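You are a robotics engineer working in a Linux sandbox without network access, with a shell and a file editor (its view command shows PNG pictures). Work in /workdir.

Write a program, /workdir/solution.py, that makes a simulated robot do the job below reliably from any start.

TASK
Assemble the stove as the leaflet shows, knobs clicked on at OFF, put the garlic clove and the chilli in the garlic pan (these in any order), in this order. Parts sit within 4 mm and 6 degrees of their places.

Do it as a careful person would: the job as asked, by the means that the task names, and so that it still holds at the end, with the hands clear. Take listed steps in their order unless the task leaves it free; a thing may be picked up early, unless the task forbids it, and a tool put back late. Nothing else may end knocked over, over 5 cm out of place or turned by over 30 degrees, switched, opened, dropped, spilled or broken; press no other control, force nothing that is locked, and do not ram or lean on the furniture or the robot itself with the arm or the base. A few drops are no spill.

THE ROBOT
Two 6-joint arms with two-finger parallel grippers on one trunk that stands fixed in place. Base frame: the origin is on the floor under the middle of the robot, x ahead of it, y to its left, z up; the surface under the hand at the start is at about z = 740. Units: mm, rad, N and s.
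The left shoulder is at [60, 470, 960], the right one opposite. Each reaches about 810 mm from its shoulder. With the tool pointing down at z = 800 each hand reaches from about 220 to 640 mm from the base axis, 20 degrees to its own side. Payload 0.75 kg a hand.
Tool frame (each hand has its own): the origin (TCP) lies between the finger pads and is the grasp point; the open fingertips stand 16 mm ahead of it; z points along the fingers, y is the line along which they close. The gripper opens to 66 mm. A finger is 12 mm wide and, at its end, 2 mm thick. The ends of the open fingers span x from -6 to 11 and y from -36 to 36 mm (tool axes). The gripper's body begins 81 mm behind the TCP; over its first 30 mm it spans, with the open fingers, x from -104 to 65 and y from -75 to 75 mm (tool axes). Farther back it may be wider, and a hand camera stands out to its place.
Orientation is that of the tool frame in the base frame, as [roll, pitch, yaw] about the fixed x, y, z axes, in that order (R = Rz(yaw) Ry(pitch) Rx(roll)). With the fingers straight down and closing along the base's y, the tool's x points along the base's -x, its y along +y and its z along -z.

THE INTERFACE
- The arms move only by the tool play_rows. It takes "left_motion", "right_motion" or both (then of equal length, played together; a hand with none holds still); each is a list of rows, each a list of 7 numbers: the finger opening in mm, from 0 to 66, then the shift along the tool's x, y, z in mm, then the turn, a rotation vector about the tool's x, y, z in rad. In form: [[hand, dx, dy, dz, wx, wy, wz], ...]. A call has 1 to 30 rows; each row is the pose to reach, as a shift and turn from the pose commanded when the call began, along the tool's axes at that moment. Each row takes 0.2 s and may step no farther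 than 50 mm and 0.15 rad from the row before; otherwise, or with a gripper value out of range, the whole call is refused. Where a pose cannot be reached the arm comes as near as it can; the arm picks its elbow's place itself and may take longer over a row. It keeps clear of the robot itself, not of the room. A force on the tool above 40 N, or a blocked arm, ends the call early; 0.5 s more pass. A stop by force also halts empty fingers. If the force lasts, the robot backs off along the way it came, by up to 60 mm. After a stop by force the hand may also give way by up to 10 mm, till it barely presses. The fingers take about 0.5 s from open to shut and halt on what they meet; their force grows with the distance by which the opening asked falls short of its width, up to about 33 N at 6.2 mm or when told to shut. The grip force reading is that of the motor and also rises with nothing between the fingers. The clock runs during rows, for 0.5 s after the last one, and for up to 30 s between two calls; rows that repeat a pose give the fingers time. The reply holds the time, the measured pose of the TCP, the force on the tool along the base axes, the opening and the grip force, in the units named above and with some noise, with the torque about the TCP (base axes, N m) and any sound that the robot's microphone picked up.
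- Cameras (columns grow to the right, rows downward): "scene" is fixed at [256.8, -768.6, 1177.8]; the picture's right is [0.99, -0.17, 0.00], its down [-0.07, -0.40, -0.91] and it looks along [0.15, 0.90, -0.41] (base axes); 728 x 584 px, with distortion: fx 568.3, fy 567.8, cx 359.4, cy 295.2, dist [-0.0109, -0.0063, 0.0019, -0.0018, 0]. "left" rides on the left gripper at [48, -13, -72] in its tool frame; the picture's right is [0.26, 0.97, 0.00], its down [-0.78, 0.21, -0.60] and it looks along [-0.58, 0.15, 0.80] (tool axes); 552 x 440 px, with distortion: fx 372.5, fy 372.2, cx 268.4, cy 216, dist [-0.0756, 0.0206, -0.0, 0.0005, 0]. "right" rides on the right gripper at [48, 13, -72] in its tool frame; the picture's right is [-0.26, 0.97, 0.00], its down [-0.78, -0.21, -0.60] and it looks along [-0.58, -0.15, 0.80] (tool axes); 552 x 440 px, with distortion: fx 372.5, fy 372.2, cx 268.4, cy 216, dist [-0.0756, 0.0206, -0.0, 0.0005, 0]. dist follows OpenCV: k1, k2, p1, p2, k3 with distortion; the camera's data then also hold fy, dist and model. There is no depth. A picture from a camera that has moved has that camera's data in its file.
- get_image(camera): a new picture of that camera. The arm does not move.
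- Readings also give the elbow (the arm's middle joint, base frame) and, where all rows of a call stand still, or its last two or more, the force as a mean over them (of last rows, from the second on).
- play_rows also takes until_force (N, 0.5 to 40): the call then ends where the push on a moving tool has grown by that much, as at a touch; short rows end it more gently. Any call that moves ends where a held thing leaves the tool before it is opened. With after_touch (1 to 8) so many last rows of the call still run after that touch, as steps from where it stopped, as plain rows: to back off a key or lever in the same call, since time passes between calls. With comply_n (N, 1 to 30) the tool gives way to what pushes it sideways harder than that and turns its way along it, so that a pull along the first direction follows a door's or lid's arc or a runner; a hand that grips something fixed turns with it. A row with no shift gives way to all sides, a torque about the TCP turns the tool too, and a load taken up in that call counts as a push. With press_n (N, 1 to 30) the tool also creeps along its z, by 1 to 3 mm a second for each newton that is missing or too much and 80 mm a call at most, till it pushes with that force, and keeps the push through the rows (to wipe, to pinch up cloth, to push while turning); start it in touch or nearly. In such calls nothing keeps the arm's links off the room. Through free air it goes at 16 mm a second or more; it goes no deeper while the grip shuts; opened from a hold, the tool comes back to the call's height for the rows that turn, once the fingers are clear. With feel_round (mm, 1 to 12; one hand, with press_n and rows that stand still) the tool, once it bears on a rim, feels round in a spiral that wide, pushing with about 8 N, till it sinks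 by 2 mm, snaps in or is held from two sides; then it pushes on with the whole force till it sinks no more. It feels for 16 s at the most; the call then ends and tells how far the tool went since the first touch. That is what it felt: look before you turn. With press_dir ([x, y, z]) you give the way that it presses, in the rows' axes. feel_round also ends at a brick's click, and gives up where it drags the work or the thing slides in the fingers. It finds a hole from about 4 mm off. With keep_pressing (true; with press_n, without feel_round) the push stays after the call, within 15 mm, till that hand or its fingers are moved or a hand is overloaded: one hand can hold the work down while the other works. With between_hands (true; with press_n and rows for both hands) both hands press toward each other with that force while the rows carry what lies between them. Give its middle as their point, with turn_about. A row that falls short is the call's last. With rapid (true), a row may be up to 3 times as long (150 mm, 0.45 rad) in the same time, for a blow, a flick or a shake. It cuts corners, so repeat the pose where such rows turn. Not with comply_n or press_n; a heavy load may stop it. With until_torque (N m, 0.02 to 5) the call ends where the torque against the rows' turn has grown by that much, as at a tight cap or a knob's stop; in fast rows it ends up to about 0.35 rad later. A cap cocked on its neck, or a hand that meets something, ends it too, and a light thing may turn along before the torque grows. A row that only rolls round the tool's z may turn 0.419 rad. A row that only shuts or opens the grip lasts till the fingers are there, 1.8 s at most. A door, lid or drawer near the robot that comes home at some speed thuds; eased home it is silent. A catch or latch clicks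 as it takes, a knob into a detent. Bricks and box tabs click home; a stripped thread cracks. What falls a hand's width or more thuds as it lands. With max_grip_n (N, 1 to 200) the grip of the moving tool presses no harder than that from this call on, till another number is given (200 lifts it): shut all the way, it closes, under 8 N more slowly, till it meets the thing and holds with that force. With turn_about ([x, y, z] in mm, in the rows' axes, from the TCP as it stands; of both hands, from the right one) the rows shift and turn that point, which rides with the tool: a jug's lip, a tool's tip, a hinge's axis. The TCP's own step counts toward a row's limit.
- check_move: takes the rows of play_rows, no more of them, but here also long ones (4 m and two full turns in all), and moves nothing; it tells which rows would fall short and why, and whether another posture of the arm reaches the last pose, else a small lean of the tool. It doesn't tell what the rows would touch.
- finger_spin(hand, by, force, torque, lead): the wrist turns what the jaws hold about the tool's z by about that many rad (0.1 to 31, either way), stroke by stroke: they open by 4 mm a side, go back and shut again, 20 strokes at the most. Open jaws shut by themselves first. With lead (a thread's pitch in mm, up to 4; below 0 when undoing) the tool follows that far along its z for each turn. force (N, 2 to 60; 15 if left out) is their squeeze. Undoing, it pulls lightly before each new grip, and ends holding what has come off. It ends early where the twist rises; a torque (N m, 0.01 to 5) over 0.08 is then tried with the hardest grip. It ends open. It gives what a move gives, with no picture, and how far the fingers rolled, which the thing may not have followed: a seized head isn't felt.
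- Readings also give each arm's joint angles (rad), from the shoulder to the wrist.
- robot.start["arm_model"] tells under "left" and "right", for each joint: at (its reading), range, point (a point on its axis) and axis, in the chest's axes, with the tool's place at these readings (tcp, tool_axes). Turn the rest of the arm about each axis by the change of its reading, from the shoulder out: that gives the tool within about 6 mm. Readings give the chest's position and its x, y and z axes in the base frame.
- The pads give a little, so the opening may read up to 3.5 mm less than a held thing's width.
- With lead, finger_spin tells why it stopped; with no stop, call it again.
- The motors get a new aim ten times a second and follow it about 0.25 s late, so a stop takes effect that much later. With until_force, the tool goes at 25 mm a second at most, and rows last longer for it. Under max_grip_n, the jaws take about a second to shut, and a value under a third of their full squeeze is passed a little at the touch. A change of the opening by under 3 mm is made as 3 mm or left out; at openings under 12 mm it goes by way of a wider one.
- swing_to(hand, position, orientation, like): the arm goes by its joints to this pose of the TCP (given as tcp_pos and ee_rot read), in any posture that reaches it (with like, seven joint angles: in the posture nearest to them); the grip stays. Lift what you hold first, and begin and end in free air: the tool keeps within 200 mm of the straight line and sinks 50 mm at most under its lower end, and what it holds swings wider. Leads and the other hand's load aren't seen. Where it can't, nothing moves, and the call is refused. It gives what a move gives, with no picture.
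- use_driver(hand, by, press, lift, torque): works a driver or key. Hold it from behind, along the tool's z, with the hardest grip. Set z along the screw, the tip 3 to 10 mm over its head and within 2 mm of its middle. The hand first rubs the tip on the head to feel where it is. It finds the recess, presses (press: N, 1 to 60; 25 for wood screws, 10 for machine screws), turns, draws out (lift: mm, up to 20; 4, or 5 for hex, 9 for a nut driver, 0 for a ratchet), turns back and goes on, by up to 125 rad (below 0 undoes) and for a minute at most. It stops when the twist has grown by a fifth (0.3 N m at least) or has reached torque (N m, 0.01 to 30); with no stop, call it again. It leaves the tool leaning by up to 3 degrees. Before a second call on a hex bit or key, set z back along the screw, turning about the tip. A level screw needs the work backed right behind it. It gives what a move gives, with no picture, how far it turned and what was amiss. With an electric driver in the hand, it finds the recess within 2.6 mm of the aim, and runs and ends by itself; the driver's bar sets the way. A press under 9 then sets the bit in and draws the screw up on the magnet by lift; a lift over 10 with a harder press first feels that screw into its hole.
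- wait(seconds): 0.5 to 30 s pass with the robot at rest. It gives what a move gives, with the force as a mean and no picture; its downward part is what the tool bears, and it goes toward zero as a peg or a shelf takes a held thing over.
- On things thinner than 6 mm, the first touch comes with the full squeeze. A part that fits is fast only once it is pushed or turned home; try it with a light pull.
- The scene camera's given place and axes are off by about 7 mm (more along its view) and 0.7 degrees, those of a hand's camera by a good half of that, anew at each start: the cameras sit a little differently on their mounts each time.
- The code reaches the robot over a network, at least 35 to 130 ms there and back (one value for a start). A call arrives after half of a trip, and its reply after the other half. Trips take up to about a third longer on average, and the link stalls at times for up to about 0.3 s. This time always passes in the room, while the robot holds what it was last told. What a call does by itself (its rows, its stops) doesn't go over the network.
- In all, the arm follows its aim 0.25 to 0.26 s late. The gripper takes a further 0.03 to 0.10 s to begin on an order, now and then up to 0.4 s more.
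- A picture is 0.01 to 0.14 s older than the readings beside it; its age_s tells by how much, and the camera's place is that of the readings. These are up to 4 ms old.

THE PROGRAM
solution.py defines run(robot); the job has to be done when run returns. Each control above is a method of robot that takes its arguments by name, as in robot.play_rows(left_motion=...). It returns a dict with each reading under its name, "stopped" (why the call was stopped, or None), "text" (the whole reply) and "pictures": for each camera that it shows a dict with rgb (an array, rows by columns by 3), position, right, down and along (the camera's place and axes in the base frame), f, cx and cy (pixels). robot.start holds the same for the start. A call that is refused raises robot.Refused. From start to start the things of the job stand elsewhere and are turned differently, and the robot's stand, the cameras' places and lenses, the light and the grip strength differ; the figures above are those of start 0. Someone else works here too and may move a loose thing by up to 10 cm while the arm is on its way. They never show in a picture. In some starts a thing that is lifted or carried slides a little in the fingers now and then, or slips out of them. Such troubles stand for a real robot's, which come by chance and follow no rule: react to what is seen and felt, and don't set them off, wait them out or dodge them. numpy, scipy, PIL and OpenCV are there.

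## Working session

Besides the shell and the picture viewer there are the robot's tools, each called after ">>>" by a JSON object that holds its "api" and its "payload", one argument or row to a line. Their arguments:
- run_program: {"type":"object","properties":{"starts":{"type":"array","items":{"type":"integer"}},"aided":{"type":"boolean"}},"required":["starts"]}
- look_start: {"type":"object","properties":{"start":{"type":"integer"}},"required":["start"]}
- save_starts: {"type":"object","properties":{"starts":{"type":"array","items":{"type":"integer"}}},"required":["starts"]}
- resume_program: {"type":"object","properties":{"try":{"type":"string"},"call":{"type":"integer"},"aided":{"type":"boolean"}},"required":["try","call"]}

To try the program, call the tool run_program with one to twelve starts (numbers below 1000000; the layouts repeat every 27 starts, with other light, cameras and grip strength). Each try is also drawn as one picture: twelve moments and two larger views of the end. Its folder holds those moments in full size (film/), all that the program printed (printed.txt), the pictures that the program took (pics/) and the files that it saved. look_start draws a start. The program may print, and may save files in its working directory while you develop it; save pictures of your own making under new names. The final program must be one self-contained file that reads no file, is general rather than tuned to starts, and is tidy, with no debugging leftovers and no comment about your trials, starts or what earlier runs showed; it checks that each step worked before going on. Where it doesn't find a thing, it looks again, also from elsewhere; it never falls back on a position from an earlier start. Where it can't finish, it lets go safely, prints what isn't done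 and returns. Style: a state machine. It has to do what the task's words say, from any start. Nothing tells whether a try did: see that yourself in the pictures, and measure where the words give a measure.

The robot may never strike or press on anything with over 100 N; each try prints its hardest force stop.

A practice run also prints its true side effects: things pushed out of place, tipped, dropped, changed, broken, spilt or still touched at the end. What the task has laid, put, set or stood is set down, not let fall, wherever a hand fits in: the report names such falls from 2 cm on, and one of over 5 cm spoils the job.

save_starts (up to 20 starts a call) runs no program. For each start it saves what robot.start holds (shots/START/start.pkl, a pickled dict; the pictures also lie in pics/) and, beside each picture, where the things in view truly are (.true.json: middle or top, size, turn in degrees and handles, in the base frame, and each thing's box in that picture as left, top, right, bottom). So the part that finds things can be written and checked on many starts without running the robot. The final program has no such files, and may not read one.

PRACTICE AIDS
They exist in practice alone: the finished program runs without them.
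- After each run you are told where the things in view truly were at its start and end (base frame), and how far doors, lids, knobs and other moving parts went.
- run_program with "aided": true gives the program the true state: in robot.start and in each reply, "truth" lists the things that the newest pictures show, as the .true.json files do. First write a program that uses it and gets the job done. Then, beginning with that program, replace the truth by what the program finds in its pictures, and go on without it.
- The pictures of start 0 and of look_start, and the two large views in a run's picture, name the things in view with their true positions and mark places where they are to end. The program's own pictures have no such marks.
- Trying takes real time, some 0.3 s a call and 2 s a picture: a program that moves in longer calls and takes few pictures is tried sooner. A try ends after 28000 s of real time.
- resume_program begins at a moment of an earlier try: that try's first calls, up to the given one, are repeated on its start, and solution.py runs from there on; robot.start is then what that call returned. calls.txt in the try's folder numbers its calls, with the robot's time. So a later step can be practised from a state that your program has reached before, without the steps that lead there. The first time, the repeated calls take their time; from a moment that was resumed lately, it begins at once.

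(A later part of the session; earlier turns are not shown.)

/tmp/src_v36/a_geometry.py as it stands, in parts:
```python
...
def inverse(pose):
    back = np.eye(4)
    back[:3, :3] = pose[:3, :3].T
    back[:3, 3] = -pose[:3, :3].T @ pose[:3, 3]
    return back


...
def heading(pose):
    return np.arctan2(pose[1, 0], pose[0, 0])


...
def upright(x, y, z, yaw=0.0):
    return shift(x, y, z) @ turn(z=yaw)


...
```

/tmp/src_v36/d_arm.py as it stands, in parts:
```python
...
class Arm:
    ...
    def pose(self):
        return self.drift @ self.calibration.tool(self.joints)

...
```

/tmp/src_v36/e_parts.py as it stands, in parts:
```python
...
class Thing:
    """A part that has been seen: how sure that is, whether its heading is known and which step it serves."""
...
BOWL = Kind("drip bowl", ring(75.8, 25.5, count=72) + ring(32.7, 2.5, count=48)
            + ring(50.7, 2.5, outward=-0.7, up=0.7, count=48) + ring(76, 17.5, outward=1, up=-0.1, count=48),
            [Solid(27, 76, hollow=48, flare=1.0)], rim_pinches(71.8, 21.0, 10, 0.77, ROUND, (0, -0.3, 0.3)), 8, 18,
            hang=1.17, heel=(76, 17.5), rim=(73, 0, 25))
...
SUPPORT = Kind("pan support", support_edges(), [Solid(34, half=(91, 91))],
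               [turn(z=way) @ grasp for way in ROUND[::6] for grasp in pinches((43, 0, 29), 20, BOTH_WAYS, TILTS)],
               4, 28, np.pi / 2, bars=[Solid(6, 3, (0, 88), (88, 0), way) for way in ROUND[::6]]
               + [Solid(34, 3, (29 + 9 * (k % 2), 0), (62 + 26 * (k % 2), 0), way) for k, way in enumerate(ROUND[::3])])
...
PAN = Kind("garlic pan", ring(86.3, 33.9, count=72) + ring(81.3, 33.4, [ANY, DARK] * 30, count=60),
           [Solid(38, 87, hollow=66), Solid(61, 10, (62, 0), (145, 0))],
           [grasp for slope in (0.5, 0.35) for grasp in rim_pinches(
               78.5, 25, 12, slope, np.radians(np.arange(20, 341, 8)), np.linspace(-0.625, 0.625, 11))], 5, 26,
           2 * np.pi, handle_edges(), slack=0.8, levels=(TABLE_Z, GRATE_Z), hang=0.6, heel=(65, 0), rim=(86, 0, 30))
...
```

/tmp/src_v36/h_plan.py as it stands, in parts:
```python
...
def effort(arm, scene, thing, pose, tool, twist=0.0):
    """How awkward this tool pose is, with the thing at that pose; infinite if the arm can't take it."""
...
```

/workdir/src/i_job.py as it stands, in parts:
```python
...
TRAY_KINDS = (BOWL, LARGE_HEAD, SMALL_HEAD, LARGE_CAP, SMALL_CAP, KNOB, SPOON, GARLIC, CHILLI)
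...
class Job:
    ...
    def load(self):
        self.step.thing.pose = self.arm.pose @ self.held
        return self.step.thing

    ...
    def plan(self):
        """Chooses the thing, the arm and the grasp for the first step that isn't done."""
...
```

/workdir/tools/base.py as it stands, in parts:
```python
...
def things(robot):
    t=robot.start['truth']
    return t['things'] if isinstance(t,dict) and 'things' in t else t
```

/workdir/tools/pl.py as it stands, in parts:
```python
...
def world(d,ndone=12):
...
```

```bash
cd /workdir/tools; export OMP_NUM_THREADS=1; cat >> pl.py <<'E'
import re
KINDS={k.name:k for k in TRAY_KINDS+(SUPPORT,PAN)}
def surveyed(d):
    arms,sc,steps,L,b=world(d,0); sc.things=[]; sc.vacated=[]
    line=[l for l in open(d+'/out.txt') if l.startswith('SURVEY')][-1]
    for name,me,p,t in re.findall(r'([a-z][a-z ]+) ([\d.]+)\?? \(([-\d. ]+)\|([-\d. ]+)\)',line):
        sc.things.append(Thing(KINDS[name],upright(*map(float,p.split()),np.radians(float(t.split()[2]))),float(me)))
    return arms,sc,steps
E
cat > t113.py <<'E'
from pl import *
d='/workdir/runs/036_start185'
arms,sc,steps=surveyed(d)
for th in [t for t in sc.things if t.kind is BOWL]:
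    m=plan(arms,sc,steps[0],th); print(th.pose[:3,3],m and (m.arm.side,m.cost))
th=[t for t in sc.things if t.kind is BOWL][0]
for a in arms: print(a.side,[(k//6*15,(0,-.3,.3)[k%6//2],k%2,round(float(e),1)) for k,g in enumerate(BOWL.grasps) for e in [effort(a,sc,th,th.pose,th.pose@g)] if np.isfinite(e)])
log=pickle.load(open(d+'/log.pkl','rb'))
print([e['foot'] for e in log if e['t']=='view'][0], [(e['n'],e['side'],inverse(e['foot'])[:3,3].round(),round(np.degrees(heading(inverse(e['foot']))),1)) for e in log if e['t']=='view'][:16])
E
python t113.py; sed -n 1,64p ../src/g_setup.py
```

```text
[  -7.5 -373.3  742.8] ('left', np.float64(3.662208835503166))
[ 163.2 -392.9  741.9] ('right', np.float64(7.030343451119074))
left [(180, 0, 1, 2.0), (195, 0.3, 0, 1.9)]
right [(180, 0, 0, 1.5), (180, 0, 1, 2.4), (180, -0.3, 0, 2.0), (180, -0.3, 1, 1.9), (195, 0, 0, 1.6), (195, 0, 1, 2.0), (195, 0.3, 0, 1.6), (210, 0, 0, 2.8), (225, 0.3, 1, 3.1)]
[[1. 0. 0. 0.]
 [0. 1. 0. 0.]
 [0. 0. 1. 0.]
 [0. 0. 0. 1.]] [(0, 'left', array([0., 0., 0.]), np.float64(0.0)), (5, 'left', array([0., 0., 0.]), np.float64(0.0)), (7, 'left', array([0., 0., 0.]), np.float64(0.0)), (0, 'left', array([410., 329.,   0.]), np.float64(0.0)), (5, 'left', array([410., 329.,   0.]), np.float64(0.0)), (7, 'left', array([410., 329.,   0.]), np.float64(0.0)), (9, 'left', array([410., 329.,   0.]), np.float64(0.0)), (11, 'left', array([410., 329.,   0.]), np.float64(0.0)), (13, 'left', array([410., 329.,   0.]), np.float64(0.0)), (15, 'left', array([410., 329.,   0.]), np.float64(0.0)), (18, 'left', array([410., 329.,   0.]), np.float64(0.0)), (20, 'left', array([410., 329.,   0.]), np.float64(0.0)), (22, 'left', array([410., 329.,   0.]), np.float64(0.0)), (25, 'left', array([410., 329.,   0.]), np.float64(0.0)),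 (27, 'left', array([410., 329.,   0.]), np.float64(0.0)), (30, 'left', array([410., 329.,   0.]), np.float64(0.0))]


# ---------------------------------------------------------------- finding the stove and calibrating the arms on it

def match_fingers(pictures, side):
    """The camera's pose in the tool frame, from the outline of the open fingers in several pictures."""
    brightest = dict(pictures[0], rgb=np.max([picture["rgb"] for picture in pictures], axis=0))
    spread = (3.5, 2.5, 4, 0.004, 0.004, 0.004)
    return View(brightest, MOUNTS[side]).locate(finger_edges(OPEN), spread, (35, 25, 16, 8, 4, 2))


def locate_roughly(view, stove):
    """Locates the camera in the stove's frame, given a rough pose of the stove."""
    view = copy.copy(view)
    view.pose = inverse(stove) @ view.pose
    return view.locate(STOVE, (20, 20, 15, 0.08, 0.08, 0.08), (30, 20, 12, 6, 3, 2))


def evidence(match):
    return match.seen * (match.found - 0.5)


def find_stove(views):
    """The stove's pose that the views agree on best, or None."""
    best, least, stances = None, 0.2, headings(np.arange(-4, 5) / 10)
    for view in views:
        eye, along = view.pose[:3, 3], view.pose[:3, 2]
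        middle = eye + along * (TOP_Z - eye[2]) / along[2]
        for stove in view.search(STOVE[::2], (middle[0], middle[1], 0), 330, stances, 7, 6, 0.15):
            total = sum(max(0, evidence(locate_roughly(other, stove))) for other in views)
            if total > least:
                best, least = stove, total
    return best


def sight_stove(view, trusted):
    """Locates the camera by the bare stove, or gives None; unless its pose is trusted, the stove is sought."""
    if trusted:
        match = view.locate(STOVE, (5, 5, 5, 0.02, 0.02, 0.02), (12, 6, 3, 2))
    else:
        stoves = [np.eye(4)] + view.search(STOVE[::2], (0, 0, 0), 70, headings((-0.08, 0, 0.08)), 6, 3, 0.1)
        match = max((locate_roughly(view, stove) for stove in stoves), key=evidence)
    return match if match.seen > 0.1 and match.found > 0.7 else None


def calibrate(arm, shots):
    """Fits the arm's calibration to (picture, joints) pairs; tells how many of them show the stove."""
    arm.calibration.finger_match = match_fingers([picture for picture, _ in shots], arm.side)
    for trusted in (False, True):
        matches = [(joints, sight_stove(arm.view(picture, joints), trusted)) for picture, joints in shots]
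        sightings = [(joints, match) for joints, match in matches if match]
        arm.calibration.solve(sightings)
    return len(sightings)


CALIBRATION_VIEWS = {
    "left": [((35, -130), 260, 0.7, -0.2), ((-60, -130), 230, -0.5, -0.5), ((20, -130), 230, 0.0, 0.35),
             ((0, 0), 300, -1.2, -0.1), ((35, 130), 250, 1.2, -0.3), ((35, 130), 250, -0.3, 0.4),
             ((-40, 130), 280, 0.0, -0.6), ((0, 100), 280, 2.0, -0.2), ((0, -100), 280, 2.6, 0.2),
             ((0, -100), 280, -2.6, -0.1)],
    "right": [((-40, -170), 330, 0.0, 0.1), ((-100, -190), 230, 0.5, 0.3), ((20, -170), 300, -0.6, 0.4),
              ((-90, -200), 220, -0.3, 0.6), ((0, -160), 350, 0.9, 0.2), ((-120, -220), 260, 0.0, -0.2),
              ((35, -150), 300, 0.2, 0.75), ((-50, -160), 280, 2.6, 0.2), ((-50, -160), 280, 2.0, -0.2),
              ((-50, -160), 280, -2.6, -0.1)]}
```

```bash
cd /workdir; ls; wc -l src/*.py; diff -r src /tmp/src_v36
```

```text
body.py
body1.py
body2.py
build.sh
dev
pics
runs
shots
solution.py
src
start0
tools
view
   147 src/a_geometry.py
   315 src/b_vision.py
    66 src/c_stove.py
   205 src/d_arm.py
   322 src/e_parts.py
   121 src/f_scene.py
    64 src/g_setup.py
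   249 src/h_plan.py
   509 src/i_job.py
  1998 total
diff -r src/i_job.py /tmp/src_v36/i_job.py
235,241d234
<     def rides_up(self, height):
<         """Whether the held thing has stopped above its seat, or a round one has been tilted in the fingers by it."""
<         if height > 3.5 or self.step.kind.period:
<             return height > 3.5
<         self.sight_load()
<         return lean(self.load().pose) > 0.055
< 
407c400
<         if place.entry and self.rides_up(height) and self.rides_up(self.push(10, feel_round=4)):
---
>         if place.entry and height > 3.5 and self.push(10, feel_round=4) > 3.5:
```

```bash
cd /workdir; cat src/i_job.py
```

```text
# ---------------------------------------------------------------- the job

class State(enum.Enum):
    (CALIBRATE, SURVEY, PLAN, SEEK, APPROACH, GRASP, CARRY, SET_DOWN, CLICK, RELEASE, CHECK, CENTRE, RECOVER, REVIEW,
     FINISH) = range(15)


class Stopped(Exception):
    """A move in free air was cut short."""


SURVEY_SPOTS = {"right": [(-110, -370), (-110, -520), (30, -530), (30, -380), (170, -380), (170, -530)],
                "left": [(0, 380), (200, 380), (240, -80), (260, 0)]}
TRAY_KINDS = (BOWL, LARGE_HEAD, SMALL_HEAD, LARGE_CAP, SMALL_CAP, KNOB, SPOON, GARLIC, CHILLI)
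HUNTING_GROUND = box_points(np.arange(-160, 330, 160), np.arange(-720, 600, 160), [TABLE_Z])
CERTAIN, SURE, LIKELY = 0.76, 0.7, 0.6
HOVER, DROOP = 24.0, 35.0
CLICK_FORCES, CLICK_DEPTHS = (25, 30), (14, 28, 45)
MOST_TRIES, MOST_STOPS = 12, 20


class Job:
    """The state machine: each state is a method that returns the next state."""

    def __init__(self, robot):
        self.robot = robot
        self.arms = [Arm(robot, "left"), Arm(robot, "right")]
        self.scene = Scene()
        self.steps = leaflet()
        self.arm = self.step = self.move = self.held = self.source = None
        self.surveys = self.stops = self.setbacks = 0

    def run(self):
        state = State.CALIBRATE
        while state:
            try:
                state = getattr(self, state.name.lower())()
            except (Stopped, self.robot.Refused):
                state = State.RECOVER if state not in (State.CALIBRATE, State.FINISH) else None
            except Exception as fault:
                print(f"Fault in {state.name}: {fault!r}")
                state = State.FINISH if state is not State.FINISH else None
        undone = [step.name for step in self.steps if not step.done]
        print("Not done: " + "; ".join(undone) if undone else "All done.")

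    # ---- moving and looking

    def park(self):
        arm = self.arm
        if arm:
            home = arm.calibration.foot @ upright(330, -arm.mirror * 430, 950) @ DOWN
            self.travel(arm, home)
            self.arm = None

    def travel(self, arm, goal):
        """Brings the arm to the goal, the other one being out of the way."""
        if self.arm is not arm:
            self.park()
            self.arm = arm
        arm.synchronise()
        arm.drift = np.eye(4)
        load = self.load() if self.held is not None else None
        if not arm.follow(route(arm, self.scene, goal, load, 22 + 12 * self.setbacks)):
            raise Stopped

    def load(self):
        self.step.thing.pose = self.arm.pose @ self.held
        return self.step.thing

    def look(self, corrected=True):
        """A view from the working arm, whose own pose may be corrected by the stove where that shows."""
        arm = self.arm
        view = arm.view(arm.picture(), arm.joints)
        if self.held is not None:
            self.load()
        near = np.linalg.norm(LETTERING.points - view.pose[:3, 3], axis=1) < 190
        match = self.bare(view).locate(STOVE + LETTERING[near], (0.8, 0.8, 0.6, 0.003, 0.003, 0.003), (6, 4, 2.5, 2))
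        if corrected and match.visible.sum() > 25 and match.found > 0.75:
            arm.drift = match.pose @ inverse(view.pose) @ arm.drift
            view.pose = match.pose
        return view

    def bare(self, view):
        """The view without the things that lie on the stove or above it."""
        return view.without(hull for thing in self.scene.things if thing.pose[2, 3] > TRAY_Z + 25
                            for hull in thing.hulls())

    def relocate(self):
        """Looks whether the stove has been shifted; if so the frame follows it, and True is given."""
        views = [self.look_at((x, y, TOP_Z), 260, swing, self.arms[:1], False)
                 for x, y, swing in ((-80, -160, 0.0), (-80, 170, 0.0), (80, -170, 0.6), (80, 170, 0.6))]
        match = fit([self.bare(view) for view in views if view], STOVE, np.eye(4), (8, 8, 1e-3, 1e-5, 1e-5, 0.03),
                    (30, 18, 10, 5, 2.5))
        if match.found < 0.65 or np.abs(apply(match.pose, OUTLINE.points) - OUTLINE.points).max() < 1.5:
            return False
        back = inverse(match.pose)
        for arm in self.arms:
            arm.calibration.start_from(back @ arm.calibration.origin)
        self.scene.to_base = self.scene.to_base @ match.pose
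        for thing in self.scene.things:
            if thing.pose[2, 3] < TRAY_Z + 25 or thing is self.step.thing:
                thing.pose = back @ thing.pose
        return True

    def look_at(self, target, distance, swing=0.0, arms=None, corrected=True, exposed=False):
        """A view of the target from whichever arm can take it, or None."""
        for arm in arms or sorted(self.arms, key=lambda arm: np.linalg.norm(arm.shoulder - target)):
            pose = viewpoint(arm, self.scene, np.array(target, float), distance, swing, exposed=exposed)
            if pose is not None:
                arm.opening = OPEN
                self.travel(arm, pose)
                return self.look(corrected)
        return None

    def note_things(self, view, kinds, centre, radius):
        """Adds to the scene what the view shows of these kinds, standing on the table or on the stove."""
        for kind in kinds:
            for level in kind.levels:
                for thing in kind.candidates(view, (centre[0], centre[1], level), radius):
                    if thing.merit > LIKELY and abs(self.scene.floor(thing.pose[:3, 3]) - level) < 15:
                        self.scene.add(thing)

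    def missing(self):
        """The kinds of which fewer things are known than the job needs."""
        kinds = [step.kind for step in self.steps]
        known = [thing.kind.name for thing in self.scene.things if thing.headed]
        return [kind for kind in dict.fromkeys(kinds) if known.count(kind.name) < kinds.count(kind)]

    def guesses(self, view, centre, radius):
        """What in the view may be the step's thing, in any of its guises; the best first."""
        things = [thing for guise in self.step.kind.guises for thing in guise.candidates(view, centre, radius)]
        return sorted((thing for thing in things if thing.merit > 0.55 and self.scene.admits(thing)),
                      key=Thing.rank, reverse=True)

    def examine(self, guess):
        """The thing that close looks from three sides show where it was guessed to be, or None."""
        centre, sights, things = np.r_[guess.middle()[:2], guess.bottom()], {}, []
        for swing in (0.0, 1.1, -1.1):
            view = self.look_at(guess.focus(), 190 + guess.kind.radius / 2, swing, exposed=True)
            if view:
                sights[view] = self.guesses(view, centre, 25) + [guess]
                guess = guess if guess.headed else max(sights[view], key=Thing.rank)
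        for view, guesses in sights.items():
            for guise in self.step.kind.guises:
                things += [guise.confirm(each.pose, view, list(sights))
                           for each in [each for each in guesses if each.kind is guise][:2]]
        return max((thing for thing in things if thing.merit > CERTAIN and thing.headed and self.scene.admits(thing)),
                   key=Thing.rank, default=None)

    def verdict(self):
        """Marks the step as done if its thing sits right; otherwise gives the state that comes next for it."""
        step, offset = self.step, (self.step.thing.pose - self.step.places[0].pose)[:3, 3]
        step.done = (step.misfit(step.thing) < min(1 + 0.06 * step.nudges, 1.2)
                     and step.places[0].clicks == step.clicked)
        near = step.kind.rim and np.hypot(*offset[:2]) < 17 and offset[2] < 15 and not step.done
        step.nudges += bool(near)
        return State.CENTRE if near and (step.kind is BOWL or step.nudges % 5) else State.PLAN

    def track(self, view, thing, tilt=0.01):
        """The thing as this view shows it near its known pose, or None."""
        kind, tilt = thing.kind, max(tilt, thing.kind.sway / 3)
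        spread = (2.5, 2.5, 1.5, tilt, tilt, min(0.1, 3 / kind.radius) if kind.period else 1e-4)
        sights = [kind.near(view, thing.pose, thing.pose, spread, 40)]
        if (sights[0].merit < 0.85 or not sights[0].headed) and lean(thing.pose) < 0.15:
            sights += kind.candidates(view, thing.pose[:3, 3], 25)
        best = max(sights, key=Thing.rank)
        return best if best.merit > LIKELY and best.headed else None

    def inspect(self, step):
        """Measures where the step's thing lies, from two sides unless it is plainly right; tells whether it showed."""
        thing, kind, views = step.thing, step.kind, []
        tilt = 0.01 if kind.period else 0.04
        for swing in (0.0, 0.9, -0.9, 1.8):
            view = self.look_at(thing.focus(), 190 + kind.radius / 2, swing, self.arms)
            sight = view and self.track(view, thing, tilt)
            if sight:
                views = [view] + views * bool(np.linalg.norm((sight.pose - thing.pose)[:3, 3]) < 8)
                thing.pose = (kind.refine(views, sight.pose, (2, 2, 2, tilt, tilt, 0.03)) if views[1:] else sight).pose
                if len(views) == 2 or step.misfit(thing) < 0.7:
                    break
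        return bool(views)

    # ---- handling

    def sight_load(self):
        """Measures how the thing lies in the fingers, if it shows there."""
        view, kind, tool = self.look(), self.step.thing.kind, self.arm.pose
        pose, spread = tool @ self.held, (2.5, 1, 2, 0.012, 0.05, 0.015)
        if kind.hang:
            spread = (2, 1.5, 2.5, 0.04, 0.06, 0.04)
            droops = np.arange(0, kind.hang - slope_of(self.move.grasp) + 0.5, 0.07)
            pose = max((kind.near(view, tool, tool @ self.move.drooping(self.held, droop), spread, 10)
                        for droop in droops), key=Thing.rank).pose
        sight = kind.near(view, tool, pose, spread)
        if sight.merit > (LIKELY if kind.hang else SURE):
            self.held = inverse(tool) @ sight.pose

    def holding(self):
        return self.arm.opening == 0 and self.arm.width > max(0.8, self.step.thing.kind.width - 8)

    def resting(self):
        """The held thing's pose in the tool frame once its place bears it; one that hangs is levelled by that."""
        return self.move.drooping(self.held, 0.0) if self.step.kind.hang else self.held

    def over_goal(self, height):
        """The tool's pose that far over its last one; a hanging thing is kept with its heel over the heel's place."""
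        move, heel, offset = self.move, self.step.kind.heel, np.array([0.0, 0.0, height])
        if heel:
            heel = move.across * heel[0] + [0, 0, heel[1]]
            droop = max(0.0, min(height / np.linalg.norm(move.pivot - heel), move.droop(self.held)))
            offset[:2] = (move.goal[:3, :3] @ (apply(rocked(heel, move.across, droop), move.pivot) - move.pivot))[:2]
        return moved(move.goal, offset) @ inverse(self.resting())

    def height(self):
        return (self.arm.pose @ self.resting())[2, 3] - self.move.goal[2, 3]

    def bring(self, height, tolerance=None):
        """Moves the held thing to this height over its goal; gives the height at which it then is."""
        arm, tool = self.arm, self.over_goal(height)
        if not (arm.settle(tool, tolerance, self.held[:3, 3]) if tolerance else arm.move(tool, 5.0, free=False)):
            raise Stopped
        return self.height()

    def push(self, force, **options):
        """Presses straight down with the force; gives the height over the goal that the thing comes to."""
        arm = self.arm
        down = arm.pose[:3, :3].T @ [0, 0, -1]
        arm.play([arm.command] * 10, press_n=force, press_dir=down.tolist(), max_grip_n=200, **options)
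        height = self.height()
        arm.synchronise()
        return height

    def rides_up(self, height):
        """Whether the held thing has stopped above its seat, or a round one has been tilted in the fingers by it."""
        if height > 3.5 or self.step.kind.period:
            return height > 3.5
        self.sight_load()
        return lean(self.load().pose) > 0.055

    def let_go(self, opening, overlap=0.0):
        """Opens the fingers and draws them clear; they go on opening while one of them lies under the thing."""
        arm = self.arm
        arm.synchronise()
        arm.grip(opening)
        self.held, start = None, arm.pose
        for back in np.arange(3, overlap + 1, 3):
            arm.opening = opening + 2 * back
            arm.move(start @ shift(z=-back), free=False)
        if not arm.move(start @ shift(z=-BACK), 9.0):
            raise Stopped

    def try_again(self):
        """Carries the held thing to its goal anew or, if that keeps failing, back to where it was taken."""
        self.setbacks += 1
        if self.setbacks == 3:
            self.move.place, self.move.goal = Place(self.source, tolerance=np.inf), self.source
            self.step.reviewed = False
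        return State.CARRY if self.setbacks < 6 else State.FINISH

    # ---- the states

    def calibrate(self):
        """Finds the stove and fits both arms' errors to pictures of it."""
        left, right = self.arms
        shots = {arm: [(self.robot.start["pictures"][arm.side], arm.joints)] for arm in self.arms}
        for arm in self.arms:
            arm.synchronise()
        right.move(shift(330, -330, 1000) @ DOWN)
        for count, (x, y) in enumerate(itertools.product((400, 300, 520), (150, 330))):
            left.move(aimed(left, np.array([x, y, TOP_Z]), 320, 0.4, -0.2))
            shots[left].append((left.picture(), left.joints))
            stove = find_stove([left.view(*shot) for shot in shots[left]]) if count else None
            if stove is not None:
                break
        else:
            return State.FINISH
        origin, self.scene.to_base = inverse(stove), stove
        for arm in self.arms:
            arm.calibration.start_from(origin)
            for (x, y), distance, swing, pitch in CALIBRATION_VIEWS[arm.side]:
                pose = viewpoint(arm, self.scene, np.array([x, y, TOP_Z]), distance, swing, pitch)
                if pose is not None:
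                    self.travel(arm, pose)
                    shots[arm].append((arm.picture(), arm.joints))
            if calibrate(arm, shots[arm]) < 4:
                return State.FINISH
            origin = arm.calibration.foot
        return State.SURVEY

    def survey(self):
        """Looks over the table round the stove for the things that are missing, each time from other places."""
        swing, scale = (0.0, 0.5, -0.5, 0.9)[self.surveys % 4], 1 + 0.12 * (self.surveys % 3)
        self.surveys += 1
        wanted = self.missing()
        for arm in self.arms[::-1]:
            kinds = [kind for kind in wanted if (kind in TRAY_KINDS) == (arm.side == "right") or self.surveys > 2]
            for x, y in SURVEY_SPOTS[arm.side] if kinds else ():
                view = self.look_at((x * scale, y * scale, TRAY_Z), 280 * scale, swing, [arm])
                if view:
                    self.note_things(view, kinds, (x * scale, y * scale), 190)
        return State.SURVEY if self.missing() and self.surveys < 3 else State.PLAN

    def plan(self):
        """Chooses the thing, the arm and the grasp for the first step that isn't done."""
        step = self.step = next((step for step in self.steps if not step.done), None)
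        if step is None or not step.reviewed:
            return State.REVIEW
        step.tries += 1
        if step.tries > MOST_TRIES:
            return State.FINISH
        wanted = sum(other.kind is step.kind and not other.done for other in self.steps)
        free = [thing for thing in self.scene.things if thing.kind is step.kind and thing.step is None]
        choice = [step.thing] if step.thing else sorted(free, key=Thing.rank)[-wanted:]
        if not choice:
            return State.SURVEY
        moves = {thing: plan(self.arms, self.scene, step, thing) for thing in choice if thing.headed}
        step.thing = min(choice, key=lambda thing: moves[thing].cost if moves.get(thing) else np.inf)
        step.thing.step, self.move = step, moves.get(step.thing)
        return State.APPROACH if self.move else State.SEEK

    def seek(self):
        """Looks for the step's thing, whichever way it lies: round its last place first, then farther and farther."""
        step, lost = self.step, self.step.thing
        self.scene.things.remove(lost)
        last, refuted = lost.middle(), []
        grid = sorted(HUNTING_GROUND, key=lambda spot: np.linalg.norm((spot - last)[:2]))
        for count, spot in enumerate([last] * 3 + grid[:14] + [last] * 2):
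            view = self.look_at((spot[0], spot[1], self.scene.floor(spot)), 260 + step.kind.radius / 2,
                                (0, 1.1, -1.1, 0.5, -0.5)[(count + step.tries - 1) % 5])
            levels = {*step.kind.levels, step.places[0].pose[2, 3]} if view else ()
            guesses = [guess for level in levels for guess in self.guesses(view, (spot[0], spot[1], level), 130)]
            for guess in sorted(guesses, key=Thing.rank, reverse=True)[:3]:
                if all(np.linalg.norm(guess.focus() - other.focus()) > 25 for other in refuted):
                    refuted.append(guess)
                    thing = self.examine(guess)
                    if thing:
                        step.thing, thing.step = thing, step
                        self.scene.things.append(thing)
                        step.confirmed = np.linalg.norm(thing.middle() - last) < 4
                        return self.verdict()
        return State.FINISH

    def approach(self):
        """Brings the open fingers before the thing and looks whether it is still there."""
        step, arm, thing = self.step, self.move.arm, self.step.thing
        step.picks.append((arm, thing.pose @ self.move.pick))
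        arm.opening = thing.kind.opening(self.move.twist)
        self.travel(arm, thing.pose @ self.move.pick @ shift(z=-BACK))
        sight = self.track(self.look(), thing) or step.confirmed and thing
        step.confirmed = False
        if not sight:
            return State.SEEK
        change = apply(sight.pose, thing.kind.corners) - apply(thing.pose, thing.kind.corners)
        thing.pose = sight.pose
        return State.GRASP if np.linalg.norm(change, axis=1).max() < 14 else State.PLAN

    def grasp(self):
        arm, thing, place = self.arm, self.step.thing, self.move.place
        tool, gape = thing.pose @ self.move.pick, arm.opening
        if not (arm.settle(tool @ shift(z=-24), 1.5) and arm.move(tool, 6.0, free=False)):
            raise Stopped
        if np.linalg.norm(arm.pose[:3, 3] - tool[:3, 3]) > 1.2:
            arm.move(tool, 6.0, free=False)
        before = arm.pose
        arm.grip(0, thing.kind.force)
        thing.pose = thing.pose @ turn(z=self.move.twist)
        if not self.holding() or arm.width > thing.kind.width + 6:
            self.let_go(gape)
            return State.PLAN
        self.held = inverse(before if thing.kind.hang else arm.pose) @ thing.pose
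        self.held[1, 3] = inverse(self.move.grasp)[1, 3]
        self.source, self.setbacks, arm.heard = thing.pose, 0, ""
        if abs(thing.pose[2, 3] - TRAY_Z) < 3 and lean(thing.pose) < 0.05:
            self.scene.vacated.append(thing.pose[:3, 3])
        on_spindle = place.clicks and np.linalg.norm(thing.pose[:3, 3] - place.pose[:3, 3]) < 6
        return State.CLICK if on_spindle else State.CARRY

    def carry(self):
        arm = self.arm
        if not arm.move(moved(arm.pose, (0, 0, 20)), 5.0):
            raise Stopped
        if self.step.kind.hang:
            self.held = self.move.drooping(self.held, self.step.kind.hang - slope_of(self.move.grasp))
        self.travel(arm, self.over_goal(self.move.place.entry + HOVER + DROOP * bool(self.step.kind.hang)))
        self.sight_load()
        return State.SET_DOWN if self.holding() else State.RECOVER

    def set_down(self):
        """Lines the thing up over its place and lowers it till it is borne."""
        place = self.move.place
        for height in np.arange(self.height() - 18, place.entry + 15, -18):
            self.bring(height, 2.5)
        self.bring(place.entry + 7, 1.5)
        if place.exact:
            self.sight_load()
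        self.bring(place.entry + 4, 0.7 if place.exact else 1.5)
        if place.gap is not None:
            self.bring(place.gap + 3)
            self.bring(place.gap)
            return State.RELEASE
        for aim in np.r_[np.arange(place.entry - 2, 2, -4), 0, -3, -6, -9]:
            height = self.bring(aim)
            if height - aim > (3.5 if aim > 0 else 2.2):
                break
        if place.entry and self.rides_up(height) and self.rides_up(self.push(10, feel_round=4)):
            return self.try_again()
        return State.CLICK if place.clicks else State.RELEASE

    def click(self):
        """Turns the knob to OFF if need be, and presses it harder and harder till it is heard to snap on."""
        arm = self.arm
        if abs(wrap(heading(self.load().pose) - heading(self.move.goal))) > 0.05:
            self.bring(self.height())
        for force in CLICK_FORCES:
            if "snap" not in arm.heard:
                self.push(force)
        for depth in CLICK_DEPTHS:
            if "snap" not in arm.heard and arm.in_step:
                arm.move(moved(arm.pose, (0, 0, -depth)), 1.6, free=False)
                arm.play([arm.joints - arm.sag(arm.joints)])
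        self.step.clicked |= "snap" in arm.heard
        return State.RELEASE

    def release(self):
        thing, pose = self.step.thing, self.arm.pose @ self.resting()
        thing.pose = pose if thing.kind.waist else self.move.place.seated(pose)
        self.let_go(thing.kind.gape, self.move.place.overlap)
        self.setbacks = 0
        if thing.kind.waist:
            return State.SEEK
        return State.CHECK if self.move.place in self.step.places else State.PLAN

    def check(self):
        """Looks whether the thing sits in its place."""
        if not self.inspect(self.step):
            return State.SEEK
        return State.CHECK if self.step.misfit(self.step.thing) >= 1 and self.relocate() else self.verdict()

    def centre(self):
        """Presses a drip bowl home with the fingertips, or pushes the pan home with the pad of an open finger."""
        step, arm = self.step, self.arms[0]
        step.tries += 1
        planner, opening = (pan_push, PUSH_GAPE) if step.kind is PAN else (bowl_press, 0.0)
        push = planner(arm, self.scene, step.thing, step.places[0].pose)
        if push is None or step.tries > MOST_TRIES:
            return State.PLAN
        (start, end, way), arm.opening = push, opening
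        self.travel(arm, start @ shift(z=-BACK))
        if not arm.settle(start @ shift(z=-18), 1.0):
            raise Stopped
        arm.move(start, 5.0, free=False)
        extra = 0.0
        for _ in range(4):
            arm.move(moved(end, extra * way), 2.0, free=False)
            lack = (apply(end, TIPS_Z * UP) - apply(arm.pose, TIPS_Z * UP)) @ way
            extra = min(extra + lack, 6.0)
            if lack < 0.5:
                break
        arm.synchronise()
        arm.move(moved(arm.pose, -4 * way), free=False)
        arm.move(arm.pose @ shift(z=-BACK), 9.0)
        step.thing.pose = step.places[0].pose.copy()
        return State.CHECK

    def recover(self):
        """After a stop: a thing still held is carried anew, a lost one is sought."""
        self.stops += 1
        if self.stops > MOST_STOPS:
            return State.FINISH
        if self.held is not None and self.holding():
            return self.try_again()
        lost = self.held is not None and self.load()
        self.setbacks = 0 if lost else min(self.setbacks + 1, 3)
        self.let_go(lost.kind.gape if lost else self.arm.opening)
        if not lost:
            self.relocate()
        return State.SEEK if lost else State.PLAN

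    def review(self):
        """Looks again at the open parts that the coming step covers, or at all of them if it has failed or none comes.

        A part that has shifted is done anew.
        """
        coming, done = self.step, [step for step in self.steps if step.done]
        for count, step in enumerate(done):
            due = not coming or coming.tries or coming.covers(step)
            if due and not any(later.covers(step) for later in done[count:]):
                self.step, step.thing.pose = step, step.places[0].seated(step.thing.pose)
                if not self.inspect(step) or step.misfit(step.thing) > 1.25:
                    step.done, step.tries = False, step.tries + 1
                    return State.CHECK if step.tries <= MOST_TRIES else State.FINISH
        if coming:
            coming.reviewed = True
        return State.PLAN if coming else State.FINISH

    def finish(self):
        """Lowers a thing still held till it touches, lets go and takes the hand away."""
        if self.held is not None:
            drop = TABLE_Z - self.load().pose[2, 3]
            self.arm.move(moved(self.arm.pose, (0, 0, drop)), 5.0, free=False, until_force=8)
            self.let_go(self.step.thing.kind.gape)
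        self.park()
        return None


def run(robot):
    Job(robot).run()
```

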